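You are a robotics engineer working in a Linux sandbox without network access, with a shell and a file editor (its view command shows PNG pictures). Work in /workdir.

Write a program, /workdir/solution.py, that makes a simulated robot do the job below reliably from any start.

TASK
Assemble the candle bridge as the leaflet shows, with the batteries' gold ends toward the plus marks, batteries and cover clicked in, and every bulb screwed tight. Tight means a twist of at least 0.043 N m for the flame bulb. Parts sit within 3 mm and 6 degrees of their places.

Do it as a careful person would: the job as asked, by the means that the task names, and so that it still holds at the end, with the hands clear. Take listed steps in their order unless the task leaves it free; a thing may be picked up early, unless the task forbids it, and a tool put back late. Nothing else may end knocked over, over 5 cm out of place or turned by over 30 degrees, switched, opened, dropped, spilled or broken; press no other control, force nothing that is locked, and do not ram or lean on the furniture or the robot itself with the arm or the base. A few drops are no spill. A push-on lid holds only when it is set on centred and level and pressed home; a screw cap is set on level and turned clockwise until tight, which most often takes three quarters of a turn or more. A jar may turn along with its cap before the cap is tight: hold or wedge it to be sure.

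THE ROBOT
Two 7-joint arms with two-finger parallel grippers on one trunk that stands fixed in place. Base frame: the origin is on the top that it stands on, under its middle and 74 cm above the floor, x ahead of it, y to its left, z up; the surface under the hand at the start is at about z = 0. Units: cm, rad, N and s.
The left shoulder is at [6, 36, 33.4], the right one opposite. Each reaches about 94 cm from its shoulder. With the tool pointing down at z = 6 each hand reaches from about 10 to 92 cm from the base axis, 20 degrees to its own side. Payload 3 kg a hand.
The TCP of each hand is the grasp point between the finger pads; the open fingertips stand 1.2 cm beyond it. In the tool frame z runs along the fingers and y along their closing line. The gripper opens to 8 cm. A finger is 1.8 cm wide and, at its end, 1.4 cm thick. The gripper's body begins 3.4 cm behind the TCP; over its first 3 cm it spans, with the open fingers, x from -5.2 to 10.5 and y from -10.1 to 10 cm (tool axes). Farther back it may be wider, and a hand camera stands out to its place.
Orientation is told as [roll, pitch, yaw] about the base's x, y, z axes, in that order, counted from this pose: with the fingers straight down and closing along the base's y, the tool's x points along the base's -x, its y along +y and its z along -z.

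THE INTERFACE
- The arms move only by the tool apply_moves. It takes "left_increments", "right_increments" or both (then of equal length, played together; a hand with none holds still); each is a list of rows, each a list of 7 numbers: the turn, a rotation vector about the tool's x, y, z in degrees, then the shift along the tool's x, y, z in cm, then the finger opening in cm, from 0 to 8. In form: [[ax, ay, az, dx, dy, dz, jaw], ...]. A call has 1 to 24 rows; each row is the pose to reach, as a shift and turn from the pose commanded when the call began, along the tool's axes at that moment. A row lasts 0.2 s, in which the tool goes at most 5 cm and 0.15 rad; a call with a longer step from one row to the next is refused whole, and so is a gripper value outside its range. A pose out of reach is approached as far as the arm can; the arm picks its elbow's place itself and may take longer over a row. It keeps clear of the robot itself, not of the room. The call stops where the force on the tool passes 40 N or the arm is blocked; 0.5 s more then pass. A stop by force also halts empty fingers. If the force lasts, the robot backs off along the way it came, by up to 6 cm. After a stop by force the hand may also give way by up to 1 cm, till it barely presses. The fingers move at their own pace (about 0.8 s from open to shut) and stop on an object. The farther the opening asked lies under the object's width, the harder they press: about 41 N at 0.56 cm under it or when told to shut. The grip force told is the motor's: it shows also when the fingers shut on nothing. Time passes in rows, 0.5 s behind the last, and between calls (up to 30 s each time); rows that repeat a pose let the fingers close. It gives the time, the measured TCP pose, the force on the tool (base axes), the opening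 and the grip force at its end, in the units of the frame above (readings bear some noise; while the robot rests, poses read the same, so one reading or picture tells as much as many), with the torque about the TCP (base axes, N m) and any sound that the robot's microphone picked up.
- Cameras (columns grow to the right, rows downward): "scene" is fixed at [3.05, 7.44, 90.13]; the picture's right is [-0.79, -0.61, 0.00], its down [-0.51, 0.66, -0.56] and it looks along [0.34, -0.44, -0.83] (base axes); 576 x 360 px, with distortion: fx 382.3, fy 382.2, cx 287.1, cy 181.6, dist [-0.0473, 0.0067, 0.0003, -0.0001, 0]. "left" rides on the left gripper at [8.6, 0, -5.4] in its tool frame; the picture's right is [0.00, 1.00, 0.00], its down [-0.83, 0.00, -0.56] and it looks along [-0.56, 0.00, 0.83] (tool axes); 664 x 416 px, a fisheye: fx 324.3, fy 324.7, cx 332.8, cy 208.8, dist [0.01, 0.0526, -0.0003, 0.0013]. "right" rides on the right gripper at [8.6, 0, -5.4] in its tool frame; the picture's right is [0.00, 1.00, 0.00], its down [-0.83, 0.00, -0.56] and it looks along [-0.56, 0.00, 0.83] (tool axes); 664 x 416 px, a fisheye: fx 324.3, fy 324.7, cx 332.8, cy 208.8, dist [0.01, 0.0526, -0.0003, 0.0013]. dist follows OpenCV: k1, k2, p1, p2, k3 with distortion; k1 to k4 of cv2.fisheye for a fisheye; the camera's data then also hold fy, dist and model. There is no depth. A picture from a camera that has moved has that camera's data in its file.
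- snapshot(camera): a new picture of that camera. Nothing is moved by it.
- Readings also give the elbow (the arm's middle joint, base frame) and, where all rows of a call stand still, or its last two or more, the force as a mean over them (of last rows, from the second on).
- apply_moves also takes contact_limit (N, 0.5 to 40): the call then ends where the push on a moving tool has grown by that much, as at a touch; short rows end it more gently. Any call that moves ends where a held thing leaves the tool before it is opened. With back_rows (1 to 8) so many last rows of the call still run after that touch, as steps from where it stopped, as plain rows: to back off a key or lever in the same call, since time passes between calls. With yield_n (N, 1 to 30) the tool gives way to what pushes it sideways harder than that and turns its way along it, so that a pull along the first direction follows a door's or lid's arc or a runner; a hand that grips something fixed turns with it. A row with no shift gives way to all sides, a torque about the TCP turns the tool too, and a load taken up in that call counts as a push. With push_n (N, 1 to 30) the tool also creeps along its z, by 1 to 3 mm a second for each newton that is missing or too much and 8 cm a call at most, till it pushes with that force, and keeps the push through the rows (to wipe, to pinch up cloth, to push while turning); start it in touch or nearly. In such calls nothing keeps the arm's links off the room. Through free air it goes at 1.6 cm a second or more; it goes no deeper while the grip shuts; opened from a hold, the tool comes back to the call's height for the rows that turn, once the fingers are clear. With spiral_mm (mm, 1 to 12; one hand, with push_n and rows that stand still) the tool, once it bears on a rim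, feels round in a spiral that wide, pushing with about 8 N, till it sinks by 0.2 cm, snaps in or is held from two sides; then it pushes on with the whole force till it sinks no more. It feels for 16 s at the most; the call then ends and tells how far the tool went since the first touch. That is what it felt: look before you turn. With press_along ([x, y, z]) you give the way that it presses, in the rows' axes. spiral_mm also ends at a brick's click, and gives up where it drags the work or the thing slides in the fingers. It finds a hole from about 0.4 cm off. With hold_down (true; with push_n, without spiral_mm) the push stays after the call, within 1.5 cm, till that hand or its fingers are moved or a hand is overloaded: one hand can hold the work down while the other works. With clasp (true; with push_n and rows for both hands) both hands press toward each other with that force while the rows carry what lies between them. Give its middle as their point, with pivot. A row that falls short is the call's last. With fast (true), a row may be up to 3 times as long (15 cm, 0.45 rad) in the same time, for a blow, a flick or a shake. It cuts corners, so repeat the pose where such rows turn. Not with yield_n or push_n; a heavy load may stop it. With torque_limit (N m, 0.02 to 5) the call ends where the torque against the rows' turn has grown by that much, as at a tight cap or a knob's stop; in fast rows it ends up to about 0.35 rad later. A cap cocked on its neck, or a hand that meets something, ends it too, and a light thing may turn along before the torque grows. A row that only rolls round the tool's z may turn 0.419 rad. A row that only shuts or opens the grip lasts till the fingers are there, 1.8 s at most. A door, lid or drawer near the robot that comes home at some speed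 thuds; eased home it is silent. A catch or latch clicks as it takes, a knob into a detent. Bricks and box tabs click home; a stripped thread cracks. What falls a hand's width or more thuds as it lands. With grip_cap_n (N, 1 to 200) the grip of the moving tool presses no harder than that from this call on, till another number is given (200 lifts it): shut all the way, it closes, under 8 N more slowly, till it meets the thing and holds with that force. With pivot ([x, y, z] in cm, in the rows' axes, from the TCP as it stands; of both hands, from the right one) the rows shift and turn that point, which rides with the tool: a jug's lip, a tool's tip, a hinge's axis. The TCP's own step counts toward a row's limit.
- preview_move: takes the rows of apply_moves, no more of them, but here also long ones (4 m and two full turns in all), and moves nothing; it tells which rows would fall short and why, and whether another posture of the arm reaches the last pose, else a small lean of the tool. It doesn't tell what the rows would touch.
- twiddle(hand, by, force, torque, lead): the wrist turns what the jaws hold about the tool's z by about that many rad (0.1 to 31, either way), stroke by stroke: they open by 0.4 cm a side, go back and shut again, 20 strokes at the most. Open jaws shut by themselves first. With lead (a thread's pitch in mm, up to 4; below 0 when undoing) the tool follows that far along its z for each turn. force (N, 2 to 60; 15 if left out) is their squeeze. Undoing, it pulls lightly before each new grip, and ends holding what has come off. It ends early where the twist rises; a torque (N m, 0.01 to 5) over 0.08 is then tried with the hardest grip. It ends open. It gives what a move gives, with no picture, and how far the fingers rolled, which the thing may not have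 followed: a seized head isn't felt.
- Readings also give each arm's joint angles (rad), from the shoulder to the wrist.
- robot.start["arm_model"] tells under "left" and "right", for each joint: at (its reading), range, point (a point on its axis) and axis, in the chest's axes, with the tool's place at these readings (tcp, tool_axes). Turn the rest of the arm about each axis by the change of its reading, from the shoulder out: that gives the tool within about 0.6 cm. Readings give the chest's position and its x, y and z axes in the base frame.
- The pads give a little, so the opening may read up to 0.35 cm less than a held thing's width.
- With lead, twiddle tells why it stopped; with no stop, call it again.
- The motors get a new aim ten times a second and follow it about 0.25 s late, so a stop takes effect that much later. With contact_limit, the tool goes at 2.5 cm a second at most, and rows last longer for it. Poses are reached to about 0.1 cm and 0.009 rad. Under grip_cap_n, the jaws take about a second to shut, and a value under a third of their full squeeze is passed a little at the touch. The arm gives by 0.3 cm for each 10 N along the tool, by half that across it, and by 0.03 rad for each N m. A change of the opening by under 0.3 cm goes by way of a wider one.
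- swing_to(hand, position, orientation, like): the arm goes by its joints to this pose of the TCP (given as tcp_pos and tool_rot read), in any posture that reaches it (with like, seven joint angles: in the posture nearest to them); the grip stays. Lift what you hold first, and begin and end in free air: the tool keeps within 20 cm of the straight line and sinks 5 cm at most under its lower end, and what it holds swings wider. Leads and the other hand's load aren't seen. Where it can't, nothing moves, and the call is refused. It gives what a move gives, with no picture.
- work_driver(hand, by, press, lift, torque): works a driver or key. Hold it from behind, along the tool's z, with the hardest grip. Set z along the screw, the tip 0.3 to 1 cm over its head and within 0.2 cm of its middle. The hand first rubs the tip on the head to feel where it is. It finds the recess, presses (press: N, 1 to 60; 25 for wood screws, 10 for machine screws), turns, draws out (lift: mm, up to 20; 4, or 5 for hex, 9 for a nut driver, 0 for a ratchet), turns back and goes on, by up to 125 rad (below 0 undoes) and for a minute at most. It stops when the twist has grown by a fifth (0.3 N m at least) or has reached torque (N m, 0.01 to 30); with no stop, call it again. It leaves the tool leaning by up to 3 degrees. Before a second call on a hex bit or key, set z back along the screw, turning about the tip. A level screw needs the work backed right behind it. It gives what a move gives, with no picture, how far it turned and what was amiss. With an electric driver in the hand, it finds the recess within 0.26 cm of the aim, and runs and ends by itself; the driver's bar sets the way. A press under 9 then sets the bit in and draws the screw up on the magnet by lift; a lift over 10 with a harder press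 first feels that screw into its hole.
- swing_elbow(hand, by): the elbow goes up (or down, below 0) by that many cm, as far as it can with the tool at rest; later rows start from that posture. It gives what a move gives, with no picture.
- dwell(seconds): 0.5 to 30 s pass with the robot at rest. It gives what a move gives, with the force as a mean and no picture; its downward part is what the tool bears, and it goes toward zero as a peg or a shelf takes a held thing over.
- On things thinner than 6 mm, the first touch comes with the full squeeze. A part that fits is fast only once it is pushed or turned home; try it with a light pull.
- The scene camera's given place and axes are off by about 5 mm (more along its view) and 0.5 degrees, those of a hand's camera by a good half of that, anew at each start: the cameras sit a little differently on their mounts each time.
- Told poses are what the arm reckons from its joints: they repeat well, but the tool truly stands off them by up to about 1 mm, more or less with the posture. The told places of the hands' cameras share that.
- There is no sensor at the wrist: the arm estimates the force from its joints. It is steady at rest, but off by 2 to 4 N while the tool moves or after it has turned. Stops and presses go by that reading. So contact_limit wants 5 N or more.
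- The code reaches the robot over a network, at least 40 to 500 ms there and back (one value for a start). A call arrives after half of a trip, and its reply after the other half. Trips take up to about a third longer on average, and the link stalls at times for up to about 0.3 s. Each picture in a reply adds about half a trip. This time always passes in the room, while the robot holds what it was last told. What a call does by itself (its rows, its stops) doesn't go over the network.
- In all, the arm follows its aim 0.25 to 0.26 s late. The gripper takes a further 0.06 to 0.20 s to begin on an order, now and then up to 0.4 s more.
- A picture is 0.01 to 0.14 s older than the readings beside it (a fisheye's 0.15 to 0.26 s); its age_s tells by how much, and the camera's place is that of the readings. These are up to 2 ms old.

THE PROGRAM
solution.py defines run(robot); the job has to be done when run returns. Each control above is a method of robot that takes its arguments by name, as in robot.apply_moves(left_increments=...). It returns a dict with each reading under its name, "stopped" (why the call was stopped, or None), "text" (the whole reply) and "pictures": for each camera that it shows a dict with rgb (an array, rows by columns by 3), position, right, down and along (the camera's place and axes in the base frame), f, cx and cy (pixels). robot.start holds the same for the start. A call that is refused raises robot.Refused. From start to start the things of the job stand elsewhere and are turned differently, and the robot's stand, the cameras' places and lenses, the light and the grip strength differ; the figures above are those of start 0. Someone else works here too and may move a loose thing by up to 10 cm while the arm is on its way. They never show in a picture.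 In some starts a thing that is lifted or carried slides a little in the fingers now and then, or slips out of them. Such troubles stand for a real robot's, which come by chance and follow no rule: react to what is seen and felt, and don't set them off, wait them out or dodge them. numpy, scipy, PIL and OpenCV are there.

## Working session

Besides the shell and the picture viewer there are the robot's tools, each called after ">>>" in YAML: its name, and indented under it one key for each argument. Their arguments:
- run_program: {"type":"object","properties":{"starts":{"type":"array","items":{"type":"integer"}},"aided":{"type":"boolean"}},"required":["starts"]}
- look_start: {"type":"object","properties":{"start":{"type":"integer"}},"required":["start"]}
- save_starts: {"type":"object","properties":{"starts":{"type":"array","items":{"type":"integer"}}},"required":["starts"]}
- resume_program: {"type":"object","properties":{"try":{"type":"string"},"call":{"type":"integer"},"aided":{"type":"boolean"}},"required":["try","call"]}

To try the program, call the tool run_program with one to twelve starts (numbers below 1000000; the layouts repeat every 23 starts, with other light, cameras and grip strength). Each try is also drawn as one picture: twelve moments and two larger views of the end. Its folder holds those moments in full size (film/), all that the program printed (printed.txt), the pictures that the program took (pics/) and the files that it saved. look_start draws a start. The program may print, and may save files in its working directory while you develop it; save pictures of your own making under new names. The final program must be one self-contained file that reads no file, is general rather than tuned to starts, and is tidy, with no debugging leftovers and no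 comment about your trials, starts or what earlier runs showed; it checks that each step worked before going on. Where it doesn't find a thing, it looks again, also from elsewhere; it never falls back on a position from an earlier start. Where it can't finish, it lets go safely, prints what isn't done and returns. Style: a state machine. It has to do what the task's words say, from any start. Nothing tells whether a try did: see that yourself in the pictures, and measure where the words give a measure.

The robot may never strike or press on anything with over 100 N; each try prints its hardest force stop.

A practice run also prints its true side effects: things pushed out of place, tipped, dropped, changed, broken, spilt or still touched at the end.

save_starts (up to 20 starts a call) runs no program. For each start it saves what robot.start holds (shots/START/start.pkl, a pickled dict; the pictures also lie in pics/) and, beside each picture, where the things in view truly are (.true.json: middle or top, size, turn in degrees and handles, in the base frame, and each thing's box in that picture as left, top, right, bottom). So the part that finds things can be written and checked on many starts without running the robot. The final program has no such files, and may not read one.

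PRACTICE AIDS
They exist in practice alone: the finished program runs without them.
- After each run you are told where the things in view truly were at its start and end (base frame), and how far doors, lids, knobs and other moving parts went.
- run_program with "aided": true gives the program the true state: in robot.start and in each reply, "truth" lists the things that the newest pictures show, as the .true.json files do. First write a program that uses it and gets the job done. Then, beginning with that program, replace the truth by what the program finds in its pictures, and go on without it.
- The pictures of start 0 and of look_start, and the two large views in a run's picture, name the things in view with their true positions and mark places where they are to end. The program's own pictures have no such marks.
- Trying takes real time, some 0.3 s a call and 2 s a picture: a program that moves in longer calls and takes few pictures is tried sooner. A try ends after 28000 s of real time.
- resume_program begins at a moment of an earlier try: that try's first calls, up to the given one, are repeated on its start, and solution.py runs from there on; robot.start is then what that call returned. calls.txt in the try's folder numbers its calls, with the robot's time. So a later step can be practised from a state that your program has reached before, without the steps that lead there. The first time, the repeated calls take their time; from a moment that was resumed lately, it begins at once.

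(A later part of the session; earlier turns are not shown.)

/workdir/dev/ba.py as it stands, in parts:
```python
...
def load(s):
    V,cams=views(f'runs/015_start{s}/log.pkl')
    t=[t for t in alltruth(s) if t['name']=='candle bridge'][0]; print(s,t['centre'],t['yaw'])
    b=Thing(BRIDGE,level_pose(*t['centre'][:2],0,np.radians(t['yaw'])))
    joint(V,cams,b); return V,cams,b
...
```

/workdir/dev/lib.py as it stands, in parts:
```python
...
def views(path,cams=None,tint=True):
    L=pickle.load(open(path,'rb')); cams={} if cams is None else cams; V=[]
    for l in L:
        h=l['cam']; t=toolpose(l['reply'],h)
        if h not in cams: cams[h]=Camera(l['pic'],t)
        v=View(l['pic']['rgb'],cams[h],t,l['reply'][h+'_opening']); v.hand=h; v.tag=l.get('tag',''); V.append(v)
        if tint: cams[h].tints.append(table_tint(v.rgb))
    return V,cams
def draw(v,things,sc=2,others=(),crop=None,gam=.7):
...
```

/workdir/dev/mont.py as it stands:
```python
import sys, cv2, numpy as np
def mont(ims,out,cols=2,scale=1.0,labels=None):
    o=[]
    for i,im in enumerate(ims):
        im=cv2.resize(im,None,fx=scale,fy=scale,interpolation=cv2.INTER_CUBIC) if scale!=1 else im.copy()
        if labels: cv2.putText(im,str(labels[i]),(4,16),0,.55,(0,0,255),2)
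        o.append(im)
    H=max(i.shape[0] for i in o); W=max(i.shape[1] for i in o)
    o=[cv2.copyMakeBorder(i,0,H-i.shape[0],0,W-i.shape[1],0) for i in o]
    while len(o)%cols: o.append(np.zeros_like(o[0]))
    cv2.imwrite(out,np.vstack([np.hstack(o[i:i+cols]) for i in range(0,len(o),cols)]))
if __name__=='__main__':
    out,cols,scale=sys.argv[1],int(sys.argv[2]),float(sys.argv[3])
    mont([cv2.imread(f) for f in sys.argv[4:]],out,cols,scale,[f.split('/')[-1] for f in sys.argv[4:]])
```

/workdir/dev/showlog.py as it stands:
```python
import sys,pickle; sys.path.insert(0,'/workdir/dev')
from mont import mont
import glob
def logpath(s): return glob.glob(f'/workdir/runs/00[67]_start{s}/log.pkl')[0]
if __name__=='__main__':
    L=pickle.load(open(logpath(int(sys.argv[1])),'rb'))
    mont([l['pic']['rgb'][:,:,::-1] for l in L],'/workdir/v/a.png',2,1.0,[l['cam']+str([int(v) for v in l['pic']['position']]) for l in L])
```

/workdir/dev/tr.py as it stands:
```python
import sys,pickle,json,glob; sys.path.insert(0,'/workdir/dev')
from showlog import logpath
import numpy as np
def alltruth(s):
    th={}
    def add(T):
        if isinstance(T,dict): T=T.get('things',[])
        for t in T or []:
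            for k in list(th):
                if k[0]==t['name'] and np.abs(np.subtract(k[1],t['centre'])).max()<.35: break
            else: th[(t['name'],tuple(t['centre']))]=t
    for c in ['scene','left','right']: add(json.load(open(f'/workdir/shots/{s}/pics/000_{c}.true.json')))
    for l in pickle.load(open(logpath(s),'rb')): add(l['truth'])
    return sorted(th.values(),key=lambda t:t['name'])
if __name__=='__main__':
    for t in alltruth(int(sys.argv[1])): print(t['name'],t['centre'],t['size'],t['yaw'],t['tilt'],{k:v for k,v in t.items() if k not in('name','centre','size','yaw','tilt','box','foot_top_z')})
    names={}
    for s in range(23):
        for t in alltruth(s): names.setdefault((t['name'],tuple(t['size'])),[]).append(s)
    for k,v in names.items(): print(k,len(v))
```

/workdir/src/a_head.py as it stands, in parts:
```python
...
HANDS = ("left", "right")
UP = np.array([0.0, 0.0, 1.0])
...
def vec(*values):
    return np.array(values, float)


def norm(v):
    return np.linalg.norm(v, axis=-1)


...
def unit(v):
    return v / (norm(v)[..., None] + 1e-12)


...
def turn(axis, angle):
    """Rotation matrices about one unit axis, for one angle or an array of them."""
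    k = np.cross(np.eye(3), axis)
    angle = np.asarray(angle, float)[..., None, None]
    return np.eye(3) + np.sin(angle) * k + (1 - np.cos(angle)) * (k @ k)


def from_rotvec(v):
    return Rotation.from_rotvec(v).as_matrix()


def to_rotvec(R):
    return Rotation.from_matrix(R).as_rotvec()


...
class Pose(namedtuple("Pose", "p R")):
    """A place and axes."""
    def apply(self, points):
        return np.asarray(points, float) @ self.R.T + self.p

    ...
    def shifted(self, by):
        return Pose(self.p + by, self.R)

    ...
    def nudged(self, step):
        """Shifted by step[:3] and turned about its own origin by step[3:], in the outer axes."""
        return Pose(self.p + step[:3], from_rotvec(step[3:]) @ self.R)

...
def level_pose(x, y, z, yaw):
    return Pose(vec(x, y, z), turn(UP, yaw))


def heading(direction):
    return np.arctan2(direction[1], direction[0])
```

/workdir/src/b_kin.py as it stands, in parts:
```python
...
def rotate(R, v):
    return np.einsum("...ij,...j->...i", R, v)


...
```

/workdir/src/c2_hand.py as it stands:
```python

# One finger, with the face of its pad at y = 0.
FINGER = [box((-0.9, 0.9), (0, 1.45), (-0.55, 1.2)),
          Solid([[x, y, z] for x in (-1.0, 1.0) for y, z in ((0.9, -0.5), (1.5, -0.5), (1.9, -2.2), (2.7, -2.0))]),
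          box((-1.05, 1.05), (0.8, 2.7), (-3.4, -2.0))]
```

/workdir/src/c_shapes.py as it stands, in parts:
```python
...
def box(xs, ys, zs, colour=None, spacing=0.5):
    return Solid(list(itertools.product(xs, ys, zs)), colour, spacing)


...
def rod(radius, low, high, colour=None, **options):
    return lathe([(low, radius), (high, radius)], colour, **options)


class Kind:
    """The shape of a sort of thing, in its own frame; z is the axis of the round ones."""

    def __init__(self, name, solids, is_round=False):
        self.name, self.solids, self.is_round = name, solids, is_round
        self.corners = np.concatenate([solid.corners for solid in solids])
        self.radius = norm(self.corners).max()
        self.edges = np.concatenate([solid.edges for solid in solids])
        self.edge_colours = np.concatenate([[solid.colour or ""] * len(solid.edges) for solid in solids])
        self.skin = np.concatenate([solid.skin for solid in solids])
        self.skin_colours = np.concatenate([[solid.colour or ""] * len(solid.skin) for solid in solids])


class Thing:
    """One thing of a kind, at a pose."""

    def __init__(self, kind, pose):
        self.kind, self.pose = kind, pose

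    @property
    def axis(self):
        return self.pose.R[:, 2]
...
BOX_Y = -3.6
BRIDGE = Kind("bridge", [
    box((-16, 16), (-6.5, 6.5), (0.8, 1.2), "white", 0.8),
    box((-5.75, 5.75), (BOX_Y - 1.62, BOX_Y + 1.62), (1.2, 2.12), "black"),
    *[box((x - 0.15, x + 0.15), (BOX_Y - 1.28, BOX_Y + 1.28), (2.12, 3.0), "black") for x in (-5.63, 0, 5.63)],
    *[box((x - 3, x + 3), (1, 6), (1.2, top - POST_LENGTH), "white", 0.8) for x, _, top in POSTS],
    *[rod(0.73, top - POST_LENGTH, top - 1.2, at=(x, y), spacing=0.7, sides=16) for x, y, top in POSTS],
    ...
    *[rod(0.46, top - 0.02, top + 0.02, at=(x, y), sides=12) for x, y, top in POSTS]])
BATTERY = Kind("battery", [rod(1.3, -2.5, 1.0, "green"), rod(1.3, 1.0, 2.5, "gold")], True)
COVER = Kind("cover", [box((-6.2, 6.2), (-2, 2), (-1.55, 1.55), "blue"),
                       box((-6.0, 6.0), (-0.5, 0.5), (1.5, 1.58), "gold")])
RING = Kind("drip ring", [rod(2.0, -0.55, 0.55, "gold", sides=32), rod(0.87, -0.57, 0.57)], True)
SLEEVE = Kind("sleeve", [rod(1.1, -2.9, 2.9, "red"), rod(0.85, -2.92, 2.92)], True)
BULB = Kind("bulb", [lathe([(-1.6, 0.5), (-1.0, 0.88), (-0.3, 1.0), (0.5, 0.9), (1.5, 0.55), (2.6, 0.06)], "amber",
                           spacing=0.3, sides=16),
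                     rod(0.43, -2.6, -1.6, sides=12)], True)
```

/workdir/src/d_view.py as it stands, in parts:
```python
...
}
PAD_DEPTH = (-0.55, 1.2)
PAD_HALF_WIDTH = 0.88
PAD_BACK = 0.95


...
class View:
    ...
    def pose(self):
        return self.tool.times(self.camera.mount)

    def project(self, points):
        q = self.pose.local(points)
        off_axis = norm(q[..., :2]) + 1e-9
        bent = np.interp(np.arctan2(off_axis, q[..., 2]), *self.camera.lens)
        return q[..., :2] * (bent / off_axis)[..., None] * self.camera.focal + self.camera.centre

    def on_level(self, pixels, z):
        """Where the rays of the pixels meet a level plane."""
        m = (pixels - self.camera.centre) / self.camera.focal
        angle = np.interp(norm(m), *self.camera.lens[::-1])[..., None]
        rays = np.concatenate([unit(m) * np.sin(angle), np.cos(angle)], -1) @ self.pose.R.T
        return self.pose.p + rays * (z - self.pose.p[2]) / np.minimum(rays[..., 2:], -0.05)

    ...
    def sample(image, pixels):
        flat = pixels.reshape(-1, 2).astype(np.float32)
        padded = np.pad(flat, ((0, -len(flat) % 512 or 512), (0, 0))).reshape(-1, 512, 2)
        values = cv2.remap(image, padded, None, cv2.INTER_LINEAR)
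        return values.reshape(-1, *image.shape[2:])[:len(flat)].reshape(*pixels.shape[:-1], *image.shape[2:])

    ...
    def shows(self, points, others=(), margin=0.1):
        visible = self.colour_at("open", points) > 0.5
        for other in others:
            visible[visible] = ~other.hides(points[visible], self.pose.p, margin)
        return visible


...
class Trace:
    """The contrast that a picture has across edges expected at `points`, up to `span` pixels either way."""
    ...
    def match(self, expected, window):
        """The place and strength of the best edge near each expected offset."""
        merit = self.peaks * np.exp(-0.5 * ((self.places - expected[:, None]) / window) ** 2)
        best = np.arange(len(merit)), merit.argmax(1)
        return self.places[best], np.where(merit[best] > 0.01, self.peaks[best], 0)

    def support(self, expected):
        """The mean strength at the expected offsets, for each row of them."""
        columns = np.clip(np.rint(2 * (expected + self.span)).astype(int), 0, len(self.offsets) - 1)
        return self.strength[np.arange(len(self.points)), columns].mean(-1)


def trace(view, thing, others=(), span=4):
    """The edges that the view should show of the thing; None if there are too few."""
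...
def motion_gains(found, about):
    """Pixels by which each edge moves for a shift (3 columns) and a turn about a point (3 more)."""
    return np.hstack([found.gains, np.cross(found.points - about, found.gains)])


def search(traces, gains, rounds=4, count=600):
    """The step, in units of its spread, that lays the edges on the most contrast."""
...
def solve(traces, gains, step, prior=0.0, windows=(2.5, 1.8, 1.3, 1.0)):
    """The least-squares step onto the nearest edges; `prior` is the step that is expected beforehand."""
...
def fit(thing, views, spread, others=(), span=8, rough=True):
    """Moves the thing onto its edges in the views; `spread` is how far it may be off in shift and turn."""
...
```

```bash
cd /workdir && cat > dev/t12.py <<'EOF'
exec(open('/workdir/dev/lib.py').read())
M=pickle.load(open('dev/mounts.pkl','rb'))
_,cams=views('runs/015_start20/log.pkl')
for h in HANDS: cams[h].mount=Pose(*M[20][h])
W={r:views(f'runs/0{r:02d}_start20/log.pkl',cams,False)[0] for r in (9,10,11,12,13)}
def lying(p,a): return Pose(vec(*p),turn(UP,a)@turn(vec(0,1,0),np.pi/2))
S=[(BATTERY,[W[9][0],W[9][2]],[lying([56,-36.5,1.3],.42+a) for a in (0,np.pi)]),
(BATTERY,[W[9][1]],[lying([56,-36.5,1.3],.42+a) for a in (0,np.pi)]),
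(COVER,[W[10][0]],[level_pose(30.4,-31.7,1.55,1.81),level_pose(29,-25.8,1.55,1.81)]),
(COVER,[W[11][3],W[12][0]][1:],[level_pose(29.7,.15,2.75,-1.65)]),
(RING,[W[12][1]],[level_pose(43.8,32.3,.55,0)]),
(RING,[W[12][3]],[level_pose(38.02,11.52,12.84-.85,0)]),
(SLEEVE,[W[12][7]],[level_pose(22.6,9.2,2.9,0)]),
(SLEEVE,[W[12][9]],[level_pose(38.02,11.55,16.96-2.6,0)]),
(BULB,[W[12][12]],[level_pose(19.9,-9.7,2.6,0)]),
(BULB,[W[12][14]],[level_pose(38.02,11.58,14.05,0)]),
(BULB,[W[13][2]],[level_pose(37.87,11.49,12.0,0)]),]
if __name__=='__main__':
  ims=[]
  for kind,V,P in S:
    best=None
    for p in P:
        t=Thing(kind,p); 
        if not fit(t,V,(.3,.3,.05,.02,.02,.05),span=12): continue
        f=trace(V[0],t,(),3); sc=f.support(np.zeros((1,len(f.points))))[0]
        if not best or sc>best[0]: best=sc,t
    t=best[1]; print(kind.name,round(best[0],2),t.pose.p,t.axis)
    u=V[0].project(t.pose.apply(kind.corners)); c=(u.min(0)+u.max(0))/2; r=min(int((u.max(0)-u.min(0)).max()/2+8),100); c=np.clip(c,r,(664-r,416-r)).astype(int)
    sc=max(2,round(190/r)); im=draw(V[0],[t],sc,crop=(c[0]-r,c[1]-r,c[0]+r,c[1]+r)); ims.append(cv2.resize(im,(380,380),interpolation=cv2.INTER_AREA))
  mont(ims,'v/a.png',4)
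EOF
python3 dev/t12.py
```

```text
battery 0.66 [ 55.958 -36.437   1.329] [ 0.908  0.42  -0.01 ]
battery 0.71 [ 56.231 -36.424   1.239] [ 0.914  0.405 -0.022]
cover 1.0 [ 30.42  -31.514   1.508] [0.023 0.023 0.999]
cover 0.89 [29.978  0.237  2.686] [-0.013 -0.004  1.   ]
drip ring 0.84 [43.849 32.198  0.436] [-0.015  0.004  1.   ]
drip ring 0.7 [38.331 11.493 11.919] [0.014 0.001 1.   ]
sleeve 1.03 [22.489  9.149  3.128] [-0.011  0.002  1.   ]
sleeve 0.96 [37.716 11.594 14.5  ] [-0.016 -0.001  1.   ]
bulb 0.91 [19.854 -9.695  2.724] [ 0.035 -0.006  0.999]
bulb 0.72 [37.873 11.635 14.098] [0.014 0.006 1.   ]
bulb 0.7 [37.994 11.744 12.248] [-0.005 -0.026  1.   ]
```

View /workdir/v/a.png

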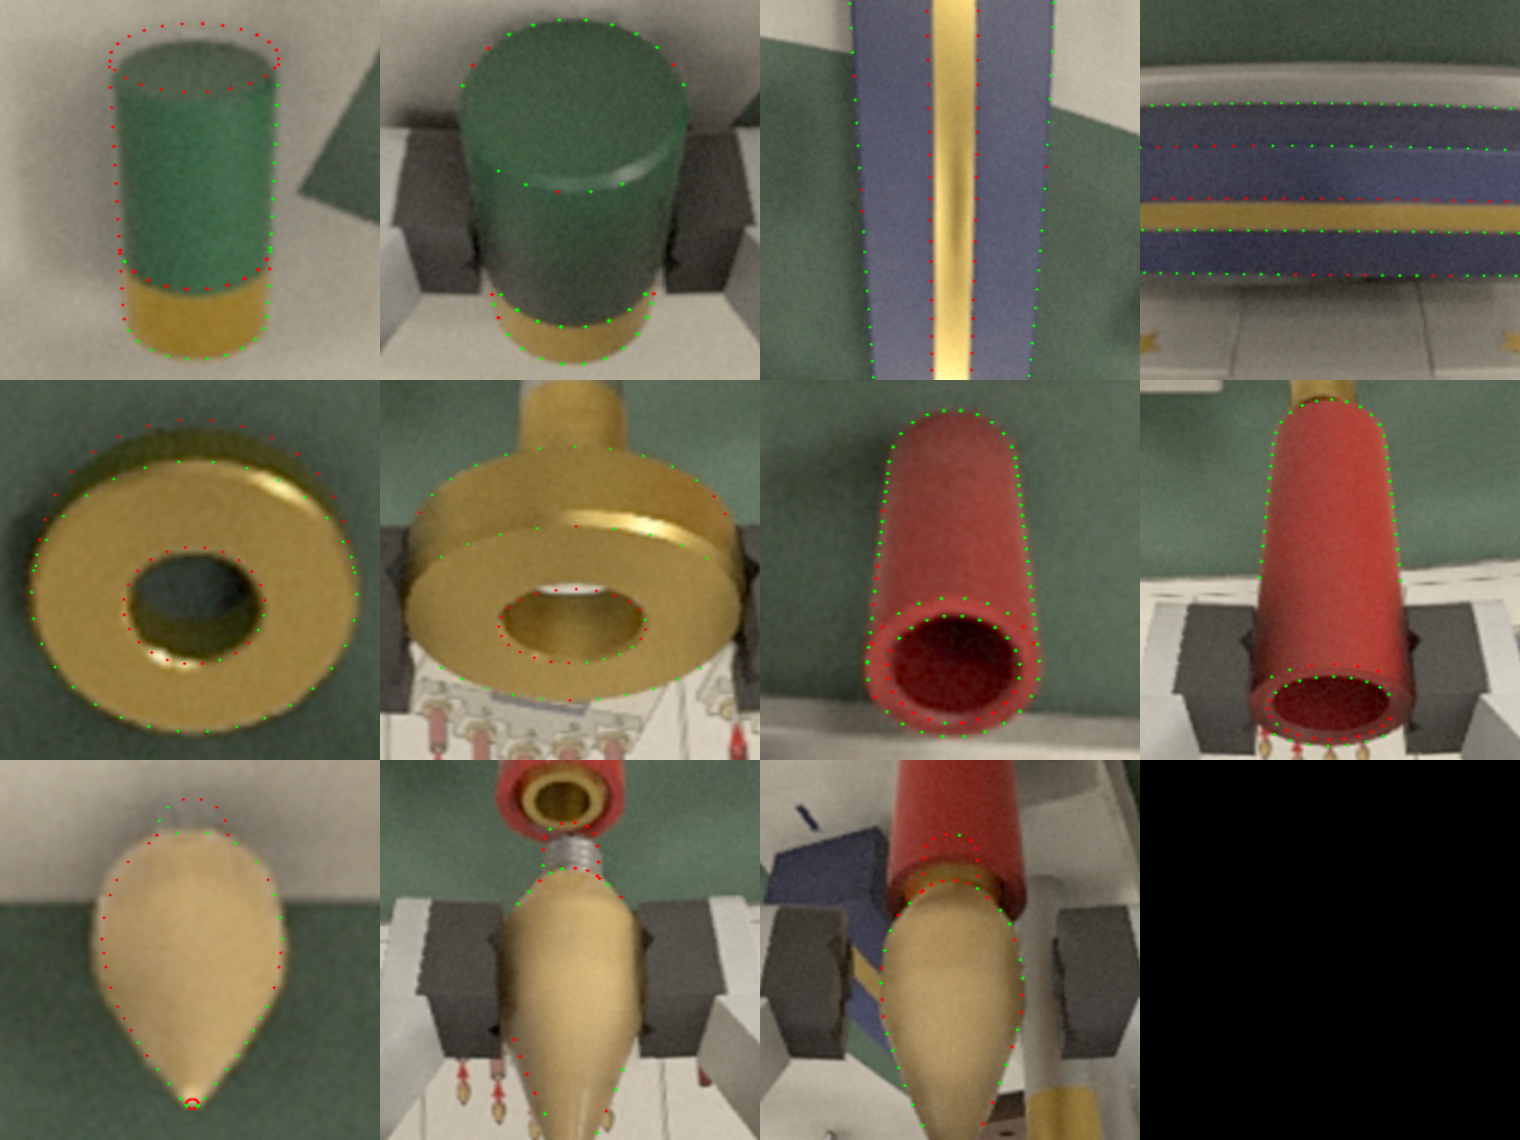

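```bash
cd /workdir && python3 - <<'EOF'
s=open('src/c_shapes.py').read()
a=s.index('class Kind:'); b=s.index('class Thing:')
s=s[:a]+'''class Kind:
    """The shape of a sort of thing, in its own frame; z is the axis of the round ones."""

    def __init__(self, name, solids, is_round=False):
        self.name, self.solids, self.is_round = name, solids, is_round
        self.corners = np.concatenate([solid.corners for solid in solids])
        self.radius = norm(self.corners).max()
        self.edges = np.concatenate([solid.edges for solid in solids])
        self.edge_colours = np.concatenate([[solid.colour or ""] * len(solid.edges) for solid in solids])
        self.skin = np.concatenate([solid.skin for solid in solids])
        self.probes = {}
        for colour in dict.fromkeys(solid.colour for solid in solids if solid.colour):
            skin = evenly(np.concatenate([solid.skin for solid in solids if solid.colour == colour]), 20)
            edges = evenly(self.edges[self.edge_colours == colour], 20)
            self.probes[colour] = skin[:, 0] - 0.2 * skin[:, 1], edges[:, 0] + 0.9 * unit(edges[:, 2] + edges[:, 3])


'''+s[b:]
s=s.replace('''class Kind:''','''def evenly(rows, count):
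    """So many rows, with their points (the first entry of each) as far apart as can be."""
    chosen, gaps = [], np.full(len(rows), np.inf)
    for _ in range(count):
        chosen.append(gaps.argmax())
        gaps = np.minimum(gaps, norm(rows[:, 0] - rows[chosen[-1], 0]))
    return rows[chosen]


class Kind:''')
s=s.replace('''    box((-16, 16), (-6.5, 6.5), (0.8, 1.2), "white", 0.8),
    box((-5.75, 5.75), (BOX_Y - 1.62, BOX_Y + 1.62), (1.2, 2.12), "black"),
''','''    box((-5.75, 5.75), (BOX_Y - 1.62, BOX_Y + 1.62), (1.2, 2.12), "black"),
    box((-16, 16), (-6.5, 6.5), (0.8, 1.2), "white", 0.8),
''')
s=s.replace('rod(1.3, -2.5, 1.0, "green"), rod(1.3, 1.0, 2.5, "gold")','rod(1.3, 1.1, 2.45, "gold"), rod(1.3, -2.4, 1.1, "green")')
s=s.replace('''COVER = Kind("cover", [box((-6.2, 6.2), (-2, 2), (-1.55, 1.55), "blue"),
                       box((-6.0, 6.0), (-0.5, 0.5), (1.5, 1.58), "gold")])''','''COVER = Kind("cover", [box((-6.2, 6.2), (-2, 2), (-1.55, 1.55), "blue"),
                       box((-6.0, 6.0), (-0.45, 0.45), (1.5, 1.58), "gold")])''')
open('src/c_shapes.py','w').write(s)
EOF
cat > src/e_find.py <<'EOF'


# ---------------------------------------------------------------- finding things

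LYING = turn(vec(0, 1, 0), np.pi / 2)


def stances(kind):
    """The ways in which the kind rests on a level surface, before any turn about the vertical."""
    return [np.eye(3), LYING] if kind in (BATTERY, SLEEVE, BULB) else [np.eye(3)]


def likeness(kind, places, axes, views, others):
    """How well the views show the kind's colours at each of the poses, and not round about them."""
    inside, around = np.zeros((2, len(kind.probes), 2, len(places)))
    for view in views:
        near = view.shows(places, others, -0.3)
        nearness = 30 / norm(places[near] - view.pose.p)
        for row, (colour, probes) in enumerate(kind.probes.items()):
            pixels = view.project(np.concatenate(probes) @ np.swapaxes(axes[near], 1, 2) + places[near, None])
            seen = view.sample(view.colour("open"), pixels)
            shares = np.stack([seen * view.sample(view.colour(colour), pixels), seen]) * nearness[:, None]
            for sums, half in zip((inside, around), np.split(shares, 2, -1)):
                sums[row][:, near] += half.mean(-1)
    return np.mean((inside[:, 0] / (inside[:, 1] + 0.2)) * (1 - around[:, 0] / (around[:, 1] + 1e-6)), 0)


def guesses(kind, views, where, random, count=3000):
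    """Resting poses that put the kind's first colour on pixels of that colour."""
    colour, (probes, _) = next(iter(kind.probes.items()))
    places, axes = [], []
    for view in views:
        share = view.colour(colour) * view.colour("open")
        weights = np.cumsum(share * (1.01 - cv2.blur(share, (25, 25))) ** 2 + 1e-7, dtype=float)
        rows, columns = np.unravel_index(np.searchsorted(weights, random.uniform(0, weights[-1], count)), share.shape)
        R = turn(UP, random.uniform(-np.pi, np.pi, count)) @ random.choice(stances(kind), count)
        lift = 0 if kind is BRIDGE else random.choice([0, 0, 0, 0, 0.8, 1.2, 1.2, 3.4], count)
        offsets = rotate(R, random.choice(probes, count))
        heights = lift - (R[:, 2] @ kind.corners.T).min(1) * (kind is not BRIDGE) + offsets[:, 2]
        places.append(view.on_level(np.stack([columns, rows], 1), heights[:, None]) - offsets)
        axes.append(R)
    places, axes = np.concatenate(places), np.concatenate(axes)
    chosen = random.permutation(np.flatnonzero(where(places)))[:count]
    return places[chosen], axes[chosen]


def candidates(kind, views, others, where, most=24):
    """The poses at which the colours agree best, found by letting guesses wander."""
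    random = np.random.default_rng(0)
    places, axes = guesses(kind, views, where, random)
    spread = vec(1, 1, 0, 0, 0, 0.12) if kind is BRIDGE else vec(0.7, 0.7, 0.3, 0.05, 0.05, 0.9 / kind.radius)
    for width in (1, 0.7, 0.5, 0.3, 0):
        feet = places[:, 2] + (axes[:, 2] @ kind.corners.T).min(1)
        merit = likeness(kind, places, axes, views, others) - 0.04 * np.abs(feet) + 0.2 * np.minimum(feet, 0)
        best = []
        while len(best) < most and len(merit) and merit.max() > 0.1:
            best.append(merit.argmax())
            merit[norm(places[:, :2] - places[best[-1], :2]) < 1.5] = 0
        if not best or not width:
            return [Thing(kind, Pose(places[i], axes[i])) for i in best]
        steps = width * spread * random.normal(size=(len(best), 50, 6)) * (np.arange(50) > 0)[:, None]
        places = (places[best, None] + steps[..., :3]).reshape(-1, 3)
        axes = from_rotvec(steps[..., 3:].reshape(-1, 3)) @ np.repeat(axes[best], 50, 0)


def evidence(thing, views, others):
    """How well colours and edges show the thing at its pose, each from 0 to about 1; None if nothing would."""
    traces = [found for found in (trace(view, thing, others, 2) for view in views) if found]
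    if not traces:
        return None
    edges = np.mean(np.concatenate([found.match(np.zeros(len(found.points)), 0.8)[1] for found in traces]))
    return likeness(thing.kind, thing.pose.p[None], thing.pose.R[None], views, others)[0], edges
EOF
cat > dev/t13.py <<'EOF'
exec(open('/workdir/dev/lib.py').read())
for s in map(int,sys.argv[1:]):
    V,cams=views(logpath(s)); T=alltruth(s); where=lambda p:(p[:,0]>-8)&(p[:,0]<72)
    t=time.time(); C=candidates(BRIDGE,V,[],where); tb=[t for t in T if t['name']=='candle bridge'][0]
    print(s,tb['centre'],tb['yaw'],'%.1fs'%(time.time()-t),[(c.pose.p[:2].round(1).tolist(),round(np.degrees(heading(c.pose.R[:,0]))),round(likeness(BRIDGE,c.pose.p[None],c.pose.R[None],V,[])[0],2).item()) for c in C[:3]])
EOF
export OMP_NUM_THREADS=1 OPENBLAS_NUM_THREADS=1; python3 dev/t13.py $(seq 0 22)
```

```text
0 [32.7, -46.1, 7.4] -25.0 3.6s [([32.4, -46.0], -25, 0.47), ([29.5, -52.5], 154, 0.3), ([27.5, -43.9], -22, 0.25)]
1 [35.3, -6.7, 7.4] 83.0 2.7s [([35.0, -6.4], 83, 0.58), ([34.6, -8.4], 83, 0.36), ([34.5, -10.1], 85, 0.33)]
2 [32.3, 1.2, 7.4] -87.0 1.7s [([32.0, 1.2], -87, 0.51), ([31.5, 5.3], -85, 0.32), ([32.1, 2.9], -87, 0.31)]
3 [36.3, -9.2, 7.4] -86.0 2.2s [([36.5, -9.2], -86, 0.53), ([36.4, -7.6], -86, 0.32), ([35.9, -5.2], -82, 0.31)]
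4 [33.3, 1.5, 7.4] -90.0 1.8s [([33.2, 1.5], -90, 0.53), ([33.2, 3.0], -90, 0.32), ([33.2, 5.4], -90, 0.31)]
5 [28.6, -39.2, 7.4] -91.0 1.3s [([28.5, -39.3], -91, 0.59), ([28.4, -37.8], -90, 0.33), ([28.5, -35.5], -89, 0.32)]
6 [12.8, -15.8, 7.4] 7.0 1.4s [([12.8, -15.9], 7, 0.37), ([14.5, -23.2], -167, 0.24), ([1.3, -4.7], -172, 0.24)]
7 [23.3, -1.0, 7.4] 28.0 1.7s [([23.0, -0.9], 27, 0.44), ([26.4, -7.2], -151, 0.28), ([21.2, -1.7], 27, 0.26)]
8 [22.1, -19.7, 7.4] -5.0 1.4s [([22.0, -19.7], -5, 0.39), ([23.6, -20.0], -2, 0.25), ([28.1, -20.0], -9, 0.24)]
9 [33.1, -10.1, 7.4] 92.0 1.9s [([32.9, -10.4], 91, 0.56), ([32.8, -12.0], 91, 0.37), ([32.9, -8.8], 91, 0.34)]
10 [33.1, -9.9, 7.4] -89.0 2.0s [([32.9, -9.8], -90, 0.54), ([40.1, -9.8], 91, 0.32), ([33.1, -8.3], -90, 0.32)]
11 [33.8, 3.2, 7.4] -88.0 1.7s [([33.7, 3.9], -88, 0.48), ([26.4, 3.3], 92, 0.32), ([33.0, 6.6], -84, 0.31)]
12 [24.9, -22.4, 7.4] -79.0 1.3s [([24.9, -22.2], -80, 0.51), ([23.9, -18.0], -80, 0.29), ([17.8, -23.8], 97, 0.27)]
13 [30.8, -7.6, 7.4] -85.0 2.1s [([31.0, -8.1], -86, 0.51), ([30.3, -3.1], -85, 0.32), ([30.7, -6.0], -85, 0.31)]
14 [31.9, -8.8, 7.4] -93.0 2.2s [([31.8, -9.0], -94, 0.45), ([32.2, -7.5], -97, 0.31), ([31.9, -3.7], -93, 0.3)]
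15 [33.3, 1.5, 7.4] -90.0 2.3s [([33.2, 1.5], -91, 0.53), ([33.2, 3.1], -89, 0.32), ([32.9, 6.9], -86, 0.3)]
16 [26.9, -29.5, 7.4] 98.0 1.8s [([27.2, -29.5], 98, 0.4), ([33.7, -28.2], -81, 0.31), ([33.7, -26.5], -83, 0.27)]
17 [35.6, -18.9, 7.4] -86.0 2.1s [([35.6, -19.0], -85, 0.46), ([34.9, -13.6], -84, 0.28), ([35.6, -20.5], -84, 0.28)]
18 [20.2, -57.7, 7.4] -176.0 2.1s [([20.0, -58.1], -177, 0.44), ([19.4, -51.0], 5, 0.28), ([25.8, -57.5], -175, 0.28)]
19 [32.7, 2.3, 7.4] -89.0 2.4s [([32.4, 2.1], -89, 0.51), ([32.5, 7.0], -90, 0.31), ([32.3, 4.3], -88, 0.3)]
20 [33.3, -0.1, 7.4] -95.0 2.4s [([32.9, -0.0], -95, 0.5), ([33.1, 3.9], -93, 0.3), ([32.7, -1.6], -95, 0.3)]
21 [23.6, 0.7, 7.4] -90.0 2.1s [([23.3, 0.4], -90, 0.48), ([23.3, 5.8], -90, 0.31), ([23.2, 2.0], -89, 0.29)]
22 [33.3, -28.5, 7.4] -90.0 2.0s [([33.7, -28.1], -91, 0.44), ([33.8, -29.7], -87, 0.28), ([33.1, -22.6], -83, 0.27)]
```

```bash
cd /workdir && python3 - <<'EOF'
s=open('src/d_view.py').read()
s=s.replace('''PAD_DEPTH = (-0.55, 1.2)
PAD_HALF_WIDTH = 0.88
PAD_BACK = 0.95
''','')
s+='''

def pad_trace(view, span):
    """The edges of the two dark pads."""
    edges = []
    for mirror, (start, end, outward) in itertools.product((vec(1, 1, 1), vec(1, -1, 1)), PAD_EDGES):
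        edges += [np.array([point + vec(0, view.opening / 2, 0), unit(end - start), outward]) * mirror
                  for point in np.linspace(start, end, 8)]
    points, tangents, outward = np.moveaxis(np.array(edges) @ view.tool.R.T, 1, 0)
    return Trace(view, points + view.tool.p, tangents, outward, np.array(["black"] * len(edges)), span)


def mount_gains(found):
    """Pixels by which each edge moves for a shift and a turn of the camera on its tool."""
    return -(motion_gains(found, found.view.pose.p).reshape(-1, 3) @ found.view.tool.R).reshape(-1, 6)


def calibrate(views, bridge):
    """Sets each camera's mount so that the pads and the bridge appear where they do."""
    mount_spread, arm_spread = np.repeat([0.25, 0.005], 3), np.repeat([0.04, 0.001], 3)
    bridge_spread = vec(0.5, 0.5, 0.1, 0, 0, 0.02)
    cameras = list({view.camera: None for view in views})
    for camera in cameras:
        traces = [pad_trace(view, 24) for view in views if view.camera is camera][:4]
        step = search(traces, [0.2 * mount_gains(found)[:, :3] for found in traces], rounds=5, count=2000)
        camera.mount = camera.mount.shifted(0.2 * step)
    fit(bridge, views, bridge_spread, span=12)
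    moved = np.zeros((1 + len(cameras) + len(views), 6))
    for windows in ((4, 3, 2), (2, 1.4, 1), (1.4, 1)):
        traces, gains = [], []
        for number, view in enumerate(views, 1 + len(cameras)):
            for found, on_bridge in ((pad_trace(view, 5), False), (trace(view, bridge, span=5), True)):
                if found:
                    gain = np.zeros((len(found.points), *moved.shape))
                    gain[:, 0] = on_bridge * bridge_spread * motion_gains(found, bridge.pose.p)
                    gain[:, 1 + cameras.index(view.camera)] = mount_spread * mount_gains(found)
                    gain[:, number] = on_bridge * arm_spread * mount_gains(found)
                    traces.append(found)
                    gains.append(gain.reshape(len(gain), -1))
        steps = solve(traces, gains, np.zeros(moved.size), -moved.ravel(), windows).reshape(-1, 6)
        moved[:1 + len(cameras)] += steps[:1 + len(cameras)]
        bridge.pose = bridge.pose.nudged(steps[0] * bridge_spread)
        for camera, step in zip(cameras, steps[1:]):
            camera.mount = camera.mount.nudged(step * mount_spread)
'''
open('src/d_view.py','w').write(s)
s=open('src/c2_hand.py').read()
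s+='''# The straight edges of its dark pad that the hand's camera sees: start, end and the way out of the pad.
PAD_EDGES = np.array([[(0.884, 0.2, 0.918), (0.884, 0.7, 0.918), (0, 0, 1)],
                      [(0.884, 0.95, 0.8), (0.884, 0.95, -0.4), (0, 1, 0)],
                      [(0.7, 0.812, -0.625), (-0.6, 0.812, -0.625), (0, 1, 0)],
                      [(-0.796, 0.15, -0.625), (-0.796, 0.6, -0.625), (-1, 0, 0)]])
'''
open('src/c2_hand.py','w').write(s)
EOF
cat > dev/t14.py <<'EOF'
exec(open('/workdir/dev/lib.py').read())
M=pickle.load(open('dev/mounts.pkl','rb')); OUT={}
for s in map(int,sys.argv[1:]):
    V,cams=views(logpath(s)); T=alltruth(s); where=lambda p:(p[:,0]>-8)&(p[:,0]<72)
    b=candidates(BRIDGE,V,[],where)[0]; tb=[t for t in T if t['name']=='candle bridge'][0]
    t=time.time(); calibrate(V,b); t=time.time()-t
    print(s,(b.pose.p-[*tb['centre'][:2],0]).round(2),round(np.degrees(heading(b.pose.R[:,0]))-tb['yaw'],1),np.round(evidence(b,V,[]),2),'%.1fs'%t,*[np.r_[c.mount.p-c.told.p,np.degrees(to_rotvec(c.mount.R@c.told.R.T))].round(2) for c in cams.values()],np.round(np.mean([np.mean(pad_trace(v,3).match(np.zeros(64),.7)[1]) for v in V]),2))
    if s in M:
        for h in cams: m=Pose(*M[s][h]); print('   vs bundle',cams[h].mount.p-m.p,np.degrees(to_rotvec(cams[h].mount.R@m.R.T)))
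    pickle.dump(({h:tuple(cams[h].mount) for h in cams},tuple(b.pose)),open(f'dev/cal{s}.pkl','wb'))
EOF
export OMP_NUM_THREADS=1 OPENBLAS_NUM_THREADS=1; python3 dev/t14.py $(seq 0 11) > /tmp/a & python3 dev/t14.py $(seq 12 22) > /tmp/b; wait; cat /tmp/a /tmp/b
```

```text
0 [-0.06 -0.02  0.06] 0.4 [0.51 0.68] 1.2s [ 0.02  0.13 -0.23 -0.35  0.02  0.09] [-0.21 -0.2  -0.02 -0.05 -0.04 -0.05] 1.21
1 [-0.   -0.06 -0.  ] -0.4 [0.61 0.76] 1.0s [-0.22 -0.11  0.19 -0.01 -0.48  0.05] [-0.14 -0.11  0.26 -0.04 -0.17  0.33] 1.18
2 [-0.13 -0.04  0.08] 0.0 [0.57 0.73] 1.3s [ 0.17  0.04 -0.22  0.27 -0.03 -0.02] [-0.24  0.07  0.01 -0.07 -0.05 -0.15] 1.22
3 [-0.06 -0.01  0.08] 0.5 [0.57 0.72] 1.4s [ 0.23  0.28  0.15  0.22 -0.01  0.24] [ 0.02  0.37 -0.2  -0.05  0.12 -0.02] 1.23
   vs bundle [-0.027  0.023 -0.009] [0.118 0.126 0.146]
   vs bundle [-0.015  0.019 -0.023] [0.013 0.112 0.171]
4 [-0.04 -0.03  0.06] 0.0 [0.57 0.7 ] 1.3s [-0.03  0.08 -0.11  0.34 -0.12  0.1 ] [ 0.17  0.38 -0.26  0.1  -0.21 -0.16] 1.22
5 [-0.05  0.01 -0.06] 0.5 [0.61 0.76] 0.9s [ 0.1   0.14  0.07 -0.1  -0.09  0.14] [ 0.11  0.07 -0.27  0.12  0.1  -0.37] 1.22
6 [-0.1  -0.11  0.  ] 0.2 [0.38 0.66] 1.1s [-0.13 -0.04  0.03  0.23 -0.08  0.16] [ 0.01 -0.01  0.04 -0.13  0.11  0.07] 1.25
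7 [-0.06 -0.07  0.01] -0.3 [0.49 0.72] 1.1s [-0.11 -0.    0.06  0.11 -0.54 -0.23] [-0.   -0.15 -0.13 -0.07  0.02  0.03] 1.26
8 [-0.19 -0.03 -0.04] 0.4 [0.42 0.66] 1.0s [ 0.2   0.36 -0.12 -0.27 -0.19  0.11] [ 0.06 -0.03  0.16 -0.2   0.3  -0.18] 1.18
9 [-0.05 -0.11  0.04] -0.4 [0.61 0.75] 1.4s [-0.23  0.13 -0.01  0.02  0.02 -0.07] [-0.24  0.18  0.15  0.08 -0.09  0.  ] 1.21
10 [-0.06 -0.02  0.08] -0.4 [0.55 0.69] 1.3s [ 0.08  0.06  0.1  -0.02 -0.09 -0.07] [ 0.19 -0.32 -0.04 -0.14 -0.22 -0.12] 1.16
11 [-0.13 -0.05  0.05] 0.4 [0.55 0.73] 1.2s [-0.06 -0.08 -0.41  0.2   0.31  0.05] [ 0.08 -0.49  0.1   0.18 -0.06 -0.07] 1.25
12 [-0.02 -0.   -0.01] 0.0 [0.53 0.74] 1.1s [ 0.39 -0.12 -0.34  0.05  0.06  0.12] [-0.19  0.05  0.01  0.24  0.1  -0.17] 1.26
13 [-0.05 -0.06  0.04] -0.0 [0.54 0.72] 1.4s [ 0.41 -0.01 -0.11 -0.11  0.05 -0.16] [-0.05  0.24  0.15 -0.09 -0.14 -0.3 ] 1.24
14 [-0.06 -0.01 -0.02] -0.2 [0.54 0.71] 1.4s [ 0.18 -0.09 -0.68  0.22 -0.1   0.35] [ 0.08 -0.31  0.19 -0.44 -0.35 -0.2 ] 1.23
15 [-0.06 -0.03  0.06] 0.1 [0.55 0.71] 1.1s [ 0.19 -0.14 -0.02  0.15 -0.06 -0.02] [ 0.11 -0.03 -0.29 -0.19  0.02  0.04] 1.23
   vs bundle [-0.022  0.002  0.013] [ 0.063  0.138 -0.006]
   vs bundle [-0.02  -0.021 -0.055] [ 0.019  0.183 -0.099]
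16 [-0.08 -0.03 -0.02] -0.4 [0.46 0.75] 0.7s [ 0.08 -0.    0.12  0.16  0.08 -0.12] [ 0.57 -0.14 -0.53  0.06  0.07 -0.2 ] 1.24
17 [ 0.01 -0.1   0.07] 0.3 [0.51 0.7 ] 0.9s [ 0.07  0.18  0.35 -0.13  0.19  0.19] [-0.24 -0.2   0.42 -0.4   0.09  0.06] 1.21
18 [-0.12 -0.09 -0.04] 0.1 [0.47 0.69] 1.0s [-0.06  0.13  0.27  0.03  0.17 -0.16] [ 0.09  0.31 -0.2   0.08  0.17 -0.21] 1.26
19 [-0.11 -0.04  0.05] -0.2 [0.56 0.74] 1.2s [ 0.03  0.06 -0.21 -0.09  0.08 -0.22] [ 0.23  0.09 -0.4  -0.34 -0.11  0.11] 1.25
20 [-0.11 -0.06  0.12] 0.3 [0.54 0.69] 1.4s [-0.07 -0.02  0.33 -0.13 -0.21  0.23] [-0.19  0.01  0.05  0.02 -0.05  0.18] 1.21
   vs bundle [-0.033  0.055 -0.047] [0.114 0.227 0.355]
   vs bundle [-0.015  0.004 -0.011] [-0.009  0.183  0.071]
21 [ 0.08 -0.06 -0.03] 0.4 [0.48 0.65] 1.3s [-0.02  0.12  0.13 -0.18 -0.45  0.24] [-0.03  0.03 -0.04  0.15 -0.34 -0.07] 1.2
22 [0.04 0.02 0.09] 0.0 [0.51 0.7 ] 1.2s [-0.39  0.13 -0.07  0.04 -0.27 -0.09] [-0.03 -0.13  0.35 -0.08  0.46  0.1 ] 1.21
```

```bash
cd /workdir && export OMP_NUM_THREADS=1 OPENBLAS_NUM_THREADS=1; sed -i 's/(-6.5, 6.5), (0.8, 1.2)/(-6.5, 6.5), (0, 1.2)/' src/c_shapes.py; python3 dev/t14.py $(seq 0 11) > /tmp/a & python3 dev/t14.py $(seq 12 22) > /tmp/b; wait; cat /tmp/a /tmp/b | cut -c1-75
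cat >> dev/lib.py <<'EOF'
def survey(s):
    V,cams=views(logpath(s)); m,b=pickle.load(open(f'/workdir/dev/cal{s}.pkl','rb'))
    for h in cams: cams[h].mount=Pose(*m[h])
    return V,cams,Thing(BRIDGE,Pose(*b))
def zoom(v,things,centre,r=40,size=360,others=()):
    c=np.clip(v.project(centre),r,(664-r,416-r)).astype(int); sc=max(2,round(size/2/r))
    return cv2.resize(draw(v,things,sc,others,crop=(c[0]-r,c[1]-r,c[0]+r,c[1]+r)),(size,size),interpolation=cv2.INTER_AREA)
EOF
python3 - <<'EOF'
exec(open('/workdir/dev/lib.py').read())
V,c,b=survey(20); mont([zoom(v,[b],b.pose.apply([10,-3,1]),55,480) for v in V if v.shows(b.pose.apply([[10,-3,1]]))[0]][:3],'v/a.png',3)
EOF
```

```text
0 [-0.04 -0.04  0.01] 0.4 [0.5  0.66] 1.3s [ 0.01  0.12 -0.23 -0.37  0.04  
1 [ 0.   -0.07 -0.  ] -0.4 [0.62 0.75] 1.6s [-0.22 -0.1   0.19 -0.   -0.48 
2 [-0.13 -0.06  0.06] 0.0 [0.57 0.72] 1.2s [ 0.17  0.04 -0.22  0.27 -0.05 -
3 [-0.05 -0.01  0.04] 0.6 [0.58 0.71] 1.7s [0.23 0.27 0.14 0.2  0.   0.21] 
   vs bundle [-0.027  0.015 -0.011] [0.097 0.136 0.116]
   vs bundle [-0.015  0.023 -0.022] [0.025 0.109 0.184]
4 [-0.04 -0.04  0.04] 0.0 [0.58 0.7 ] 1.4s [-0.02  0.08 -0.11  0.34 -0.13  
5 [-0.03 -0.   -0.11] 0.5 [0.61 0.76] 1.0s [ 0.1   0.13  0.07 -0.13 -0.09  
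6 [-0.08 -0.12 -0.01] 0.2 [0.39 0.64] 0.7s [-0.13 -0.05  0.03  0.22 -0.08  
7 [-0.04 -0.09 -0.  ] -0.3 [0.49 0.69] 1.2s [-0.11  0.    0.06  0.12 -0.5  
8 [-0.19 -0.05 -0.01] 0.4 [0.41 0.63] 1.2s [ 0.2   0.37 -0.12 -0.25 -0.22  
9 [-0.04 -0.12  0.04] -0.5 [0.62 0.73] 1.4s [-0.23  0.12 -0.    0.02 -0.01 
10 [-0.07 -0.02  0.07] -0.4 [0.56 0.68] 1.2s [ 0.08  0.06  0.09 -0.03 -0.09
11 [-0.12 -0.05  0.02] 0.4 [0.55 0.72] 1.2s [-0.05 -0.08 -0.41  0.18  0.3  
12 [-0.03 -0.02 -0.03] 0.0 [0.54 0.73] 1.1s [ 0.39 -0.12 -0.34  0.05  0.06 
13 [-0.03 -0.06  0.01] -0.1 [0.55 0.71] 1.4s [ 0.42 -0.02 -0.11 -0.13  0.03
14 [-0.05 -0.01 -0.04] -0.2 [0.54 0.7 ] 1.1s [ 0.19 -0.09 -0.68  0.21 -0.11
15 [-0.05 -0.05  0.03] 0.1 [0.56 0.7 ] 1.5s [ 0.19 -0.15 -0.02  0.14 -0.07 
   vs bundle [-0.021 -0.005  0.015] [ 0.045  0.128 -0.031]
   vs bundle [-0.019 -0.018 -0.054] [ 0.028  0.175 -0.09 ]
16 [-0.13 -0.02  0.04] -0.4 [0.45 0.71] 0.8s [ 0.08  0.01  0.12  0.19  0.08
17 [ 0.   -0.11  0.07] 0.3 [0.52 0.69] 1.0s [ 0.07  0.17  0.35 -0.13  0.18 
18 [-0.11 -0.08 -0.03] 0.0 [0.47 0.67] 0.9s [-0.06  0.13  0.27  0.04  0.19 
19 [-0.11 -0.05  0.04] -0.2 [0.57 0.72] 1.2s [ 0.03  0.06 -0.2  -0.09  0.06
20 [-0.1  -0.07  0.1 ] 0.3 [0.54 0.68] 1.6s [-0.07 -0.03  0.33 -0.15 -0.21 
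   vs bundle [-0.033  0.048 -0.048] [0.095 0.23  0.327]
   vs bundle [-0.012  0.006 -0.007] [-0.002  0.154  0.079]
21 [ 0.09 -0.09 -0.03] 0.5 [0.51 0.64] 1.2s [-0.01  0.13  0.14 -0.16 -0.5  
22 [0.04 0.03 0.1 ] -0.0 [0.52 0.68] 1.2s [-0.39  0.13 -0.06  0.04 -0.29 -0
```

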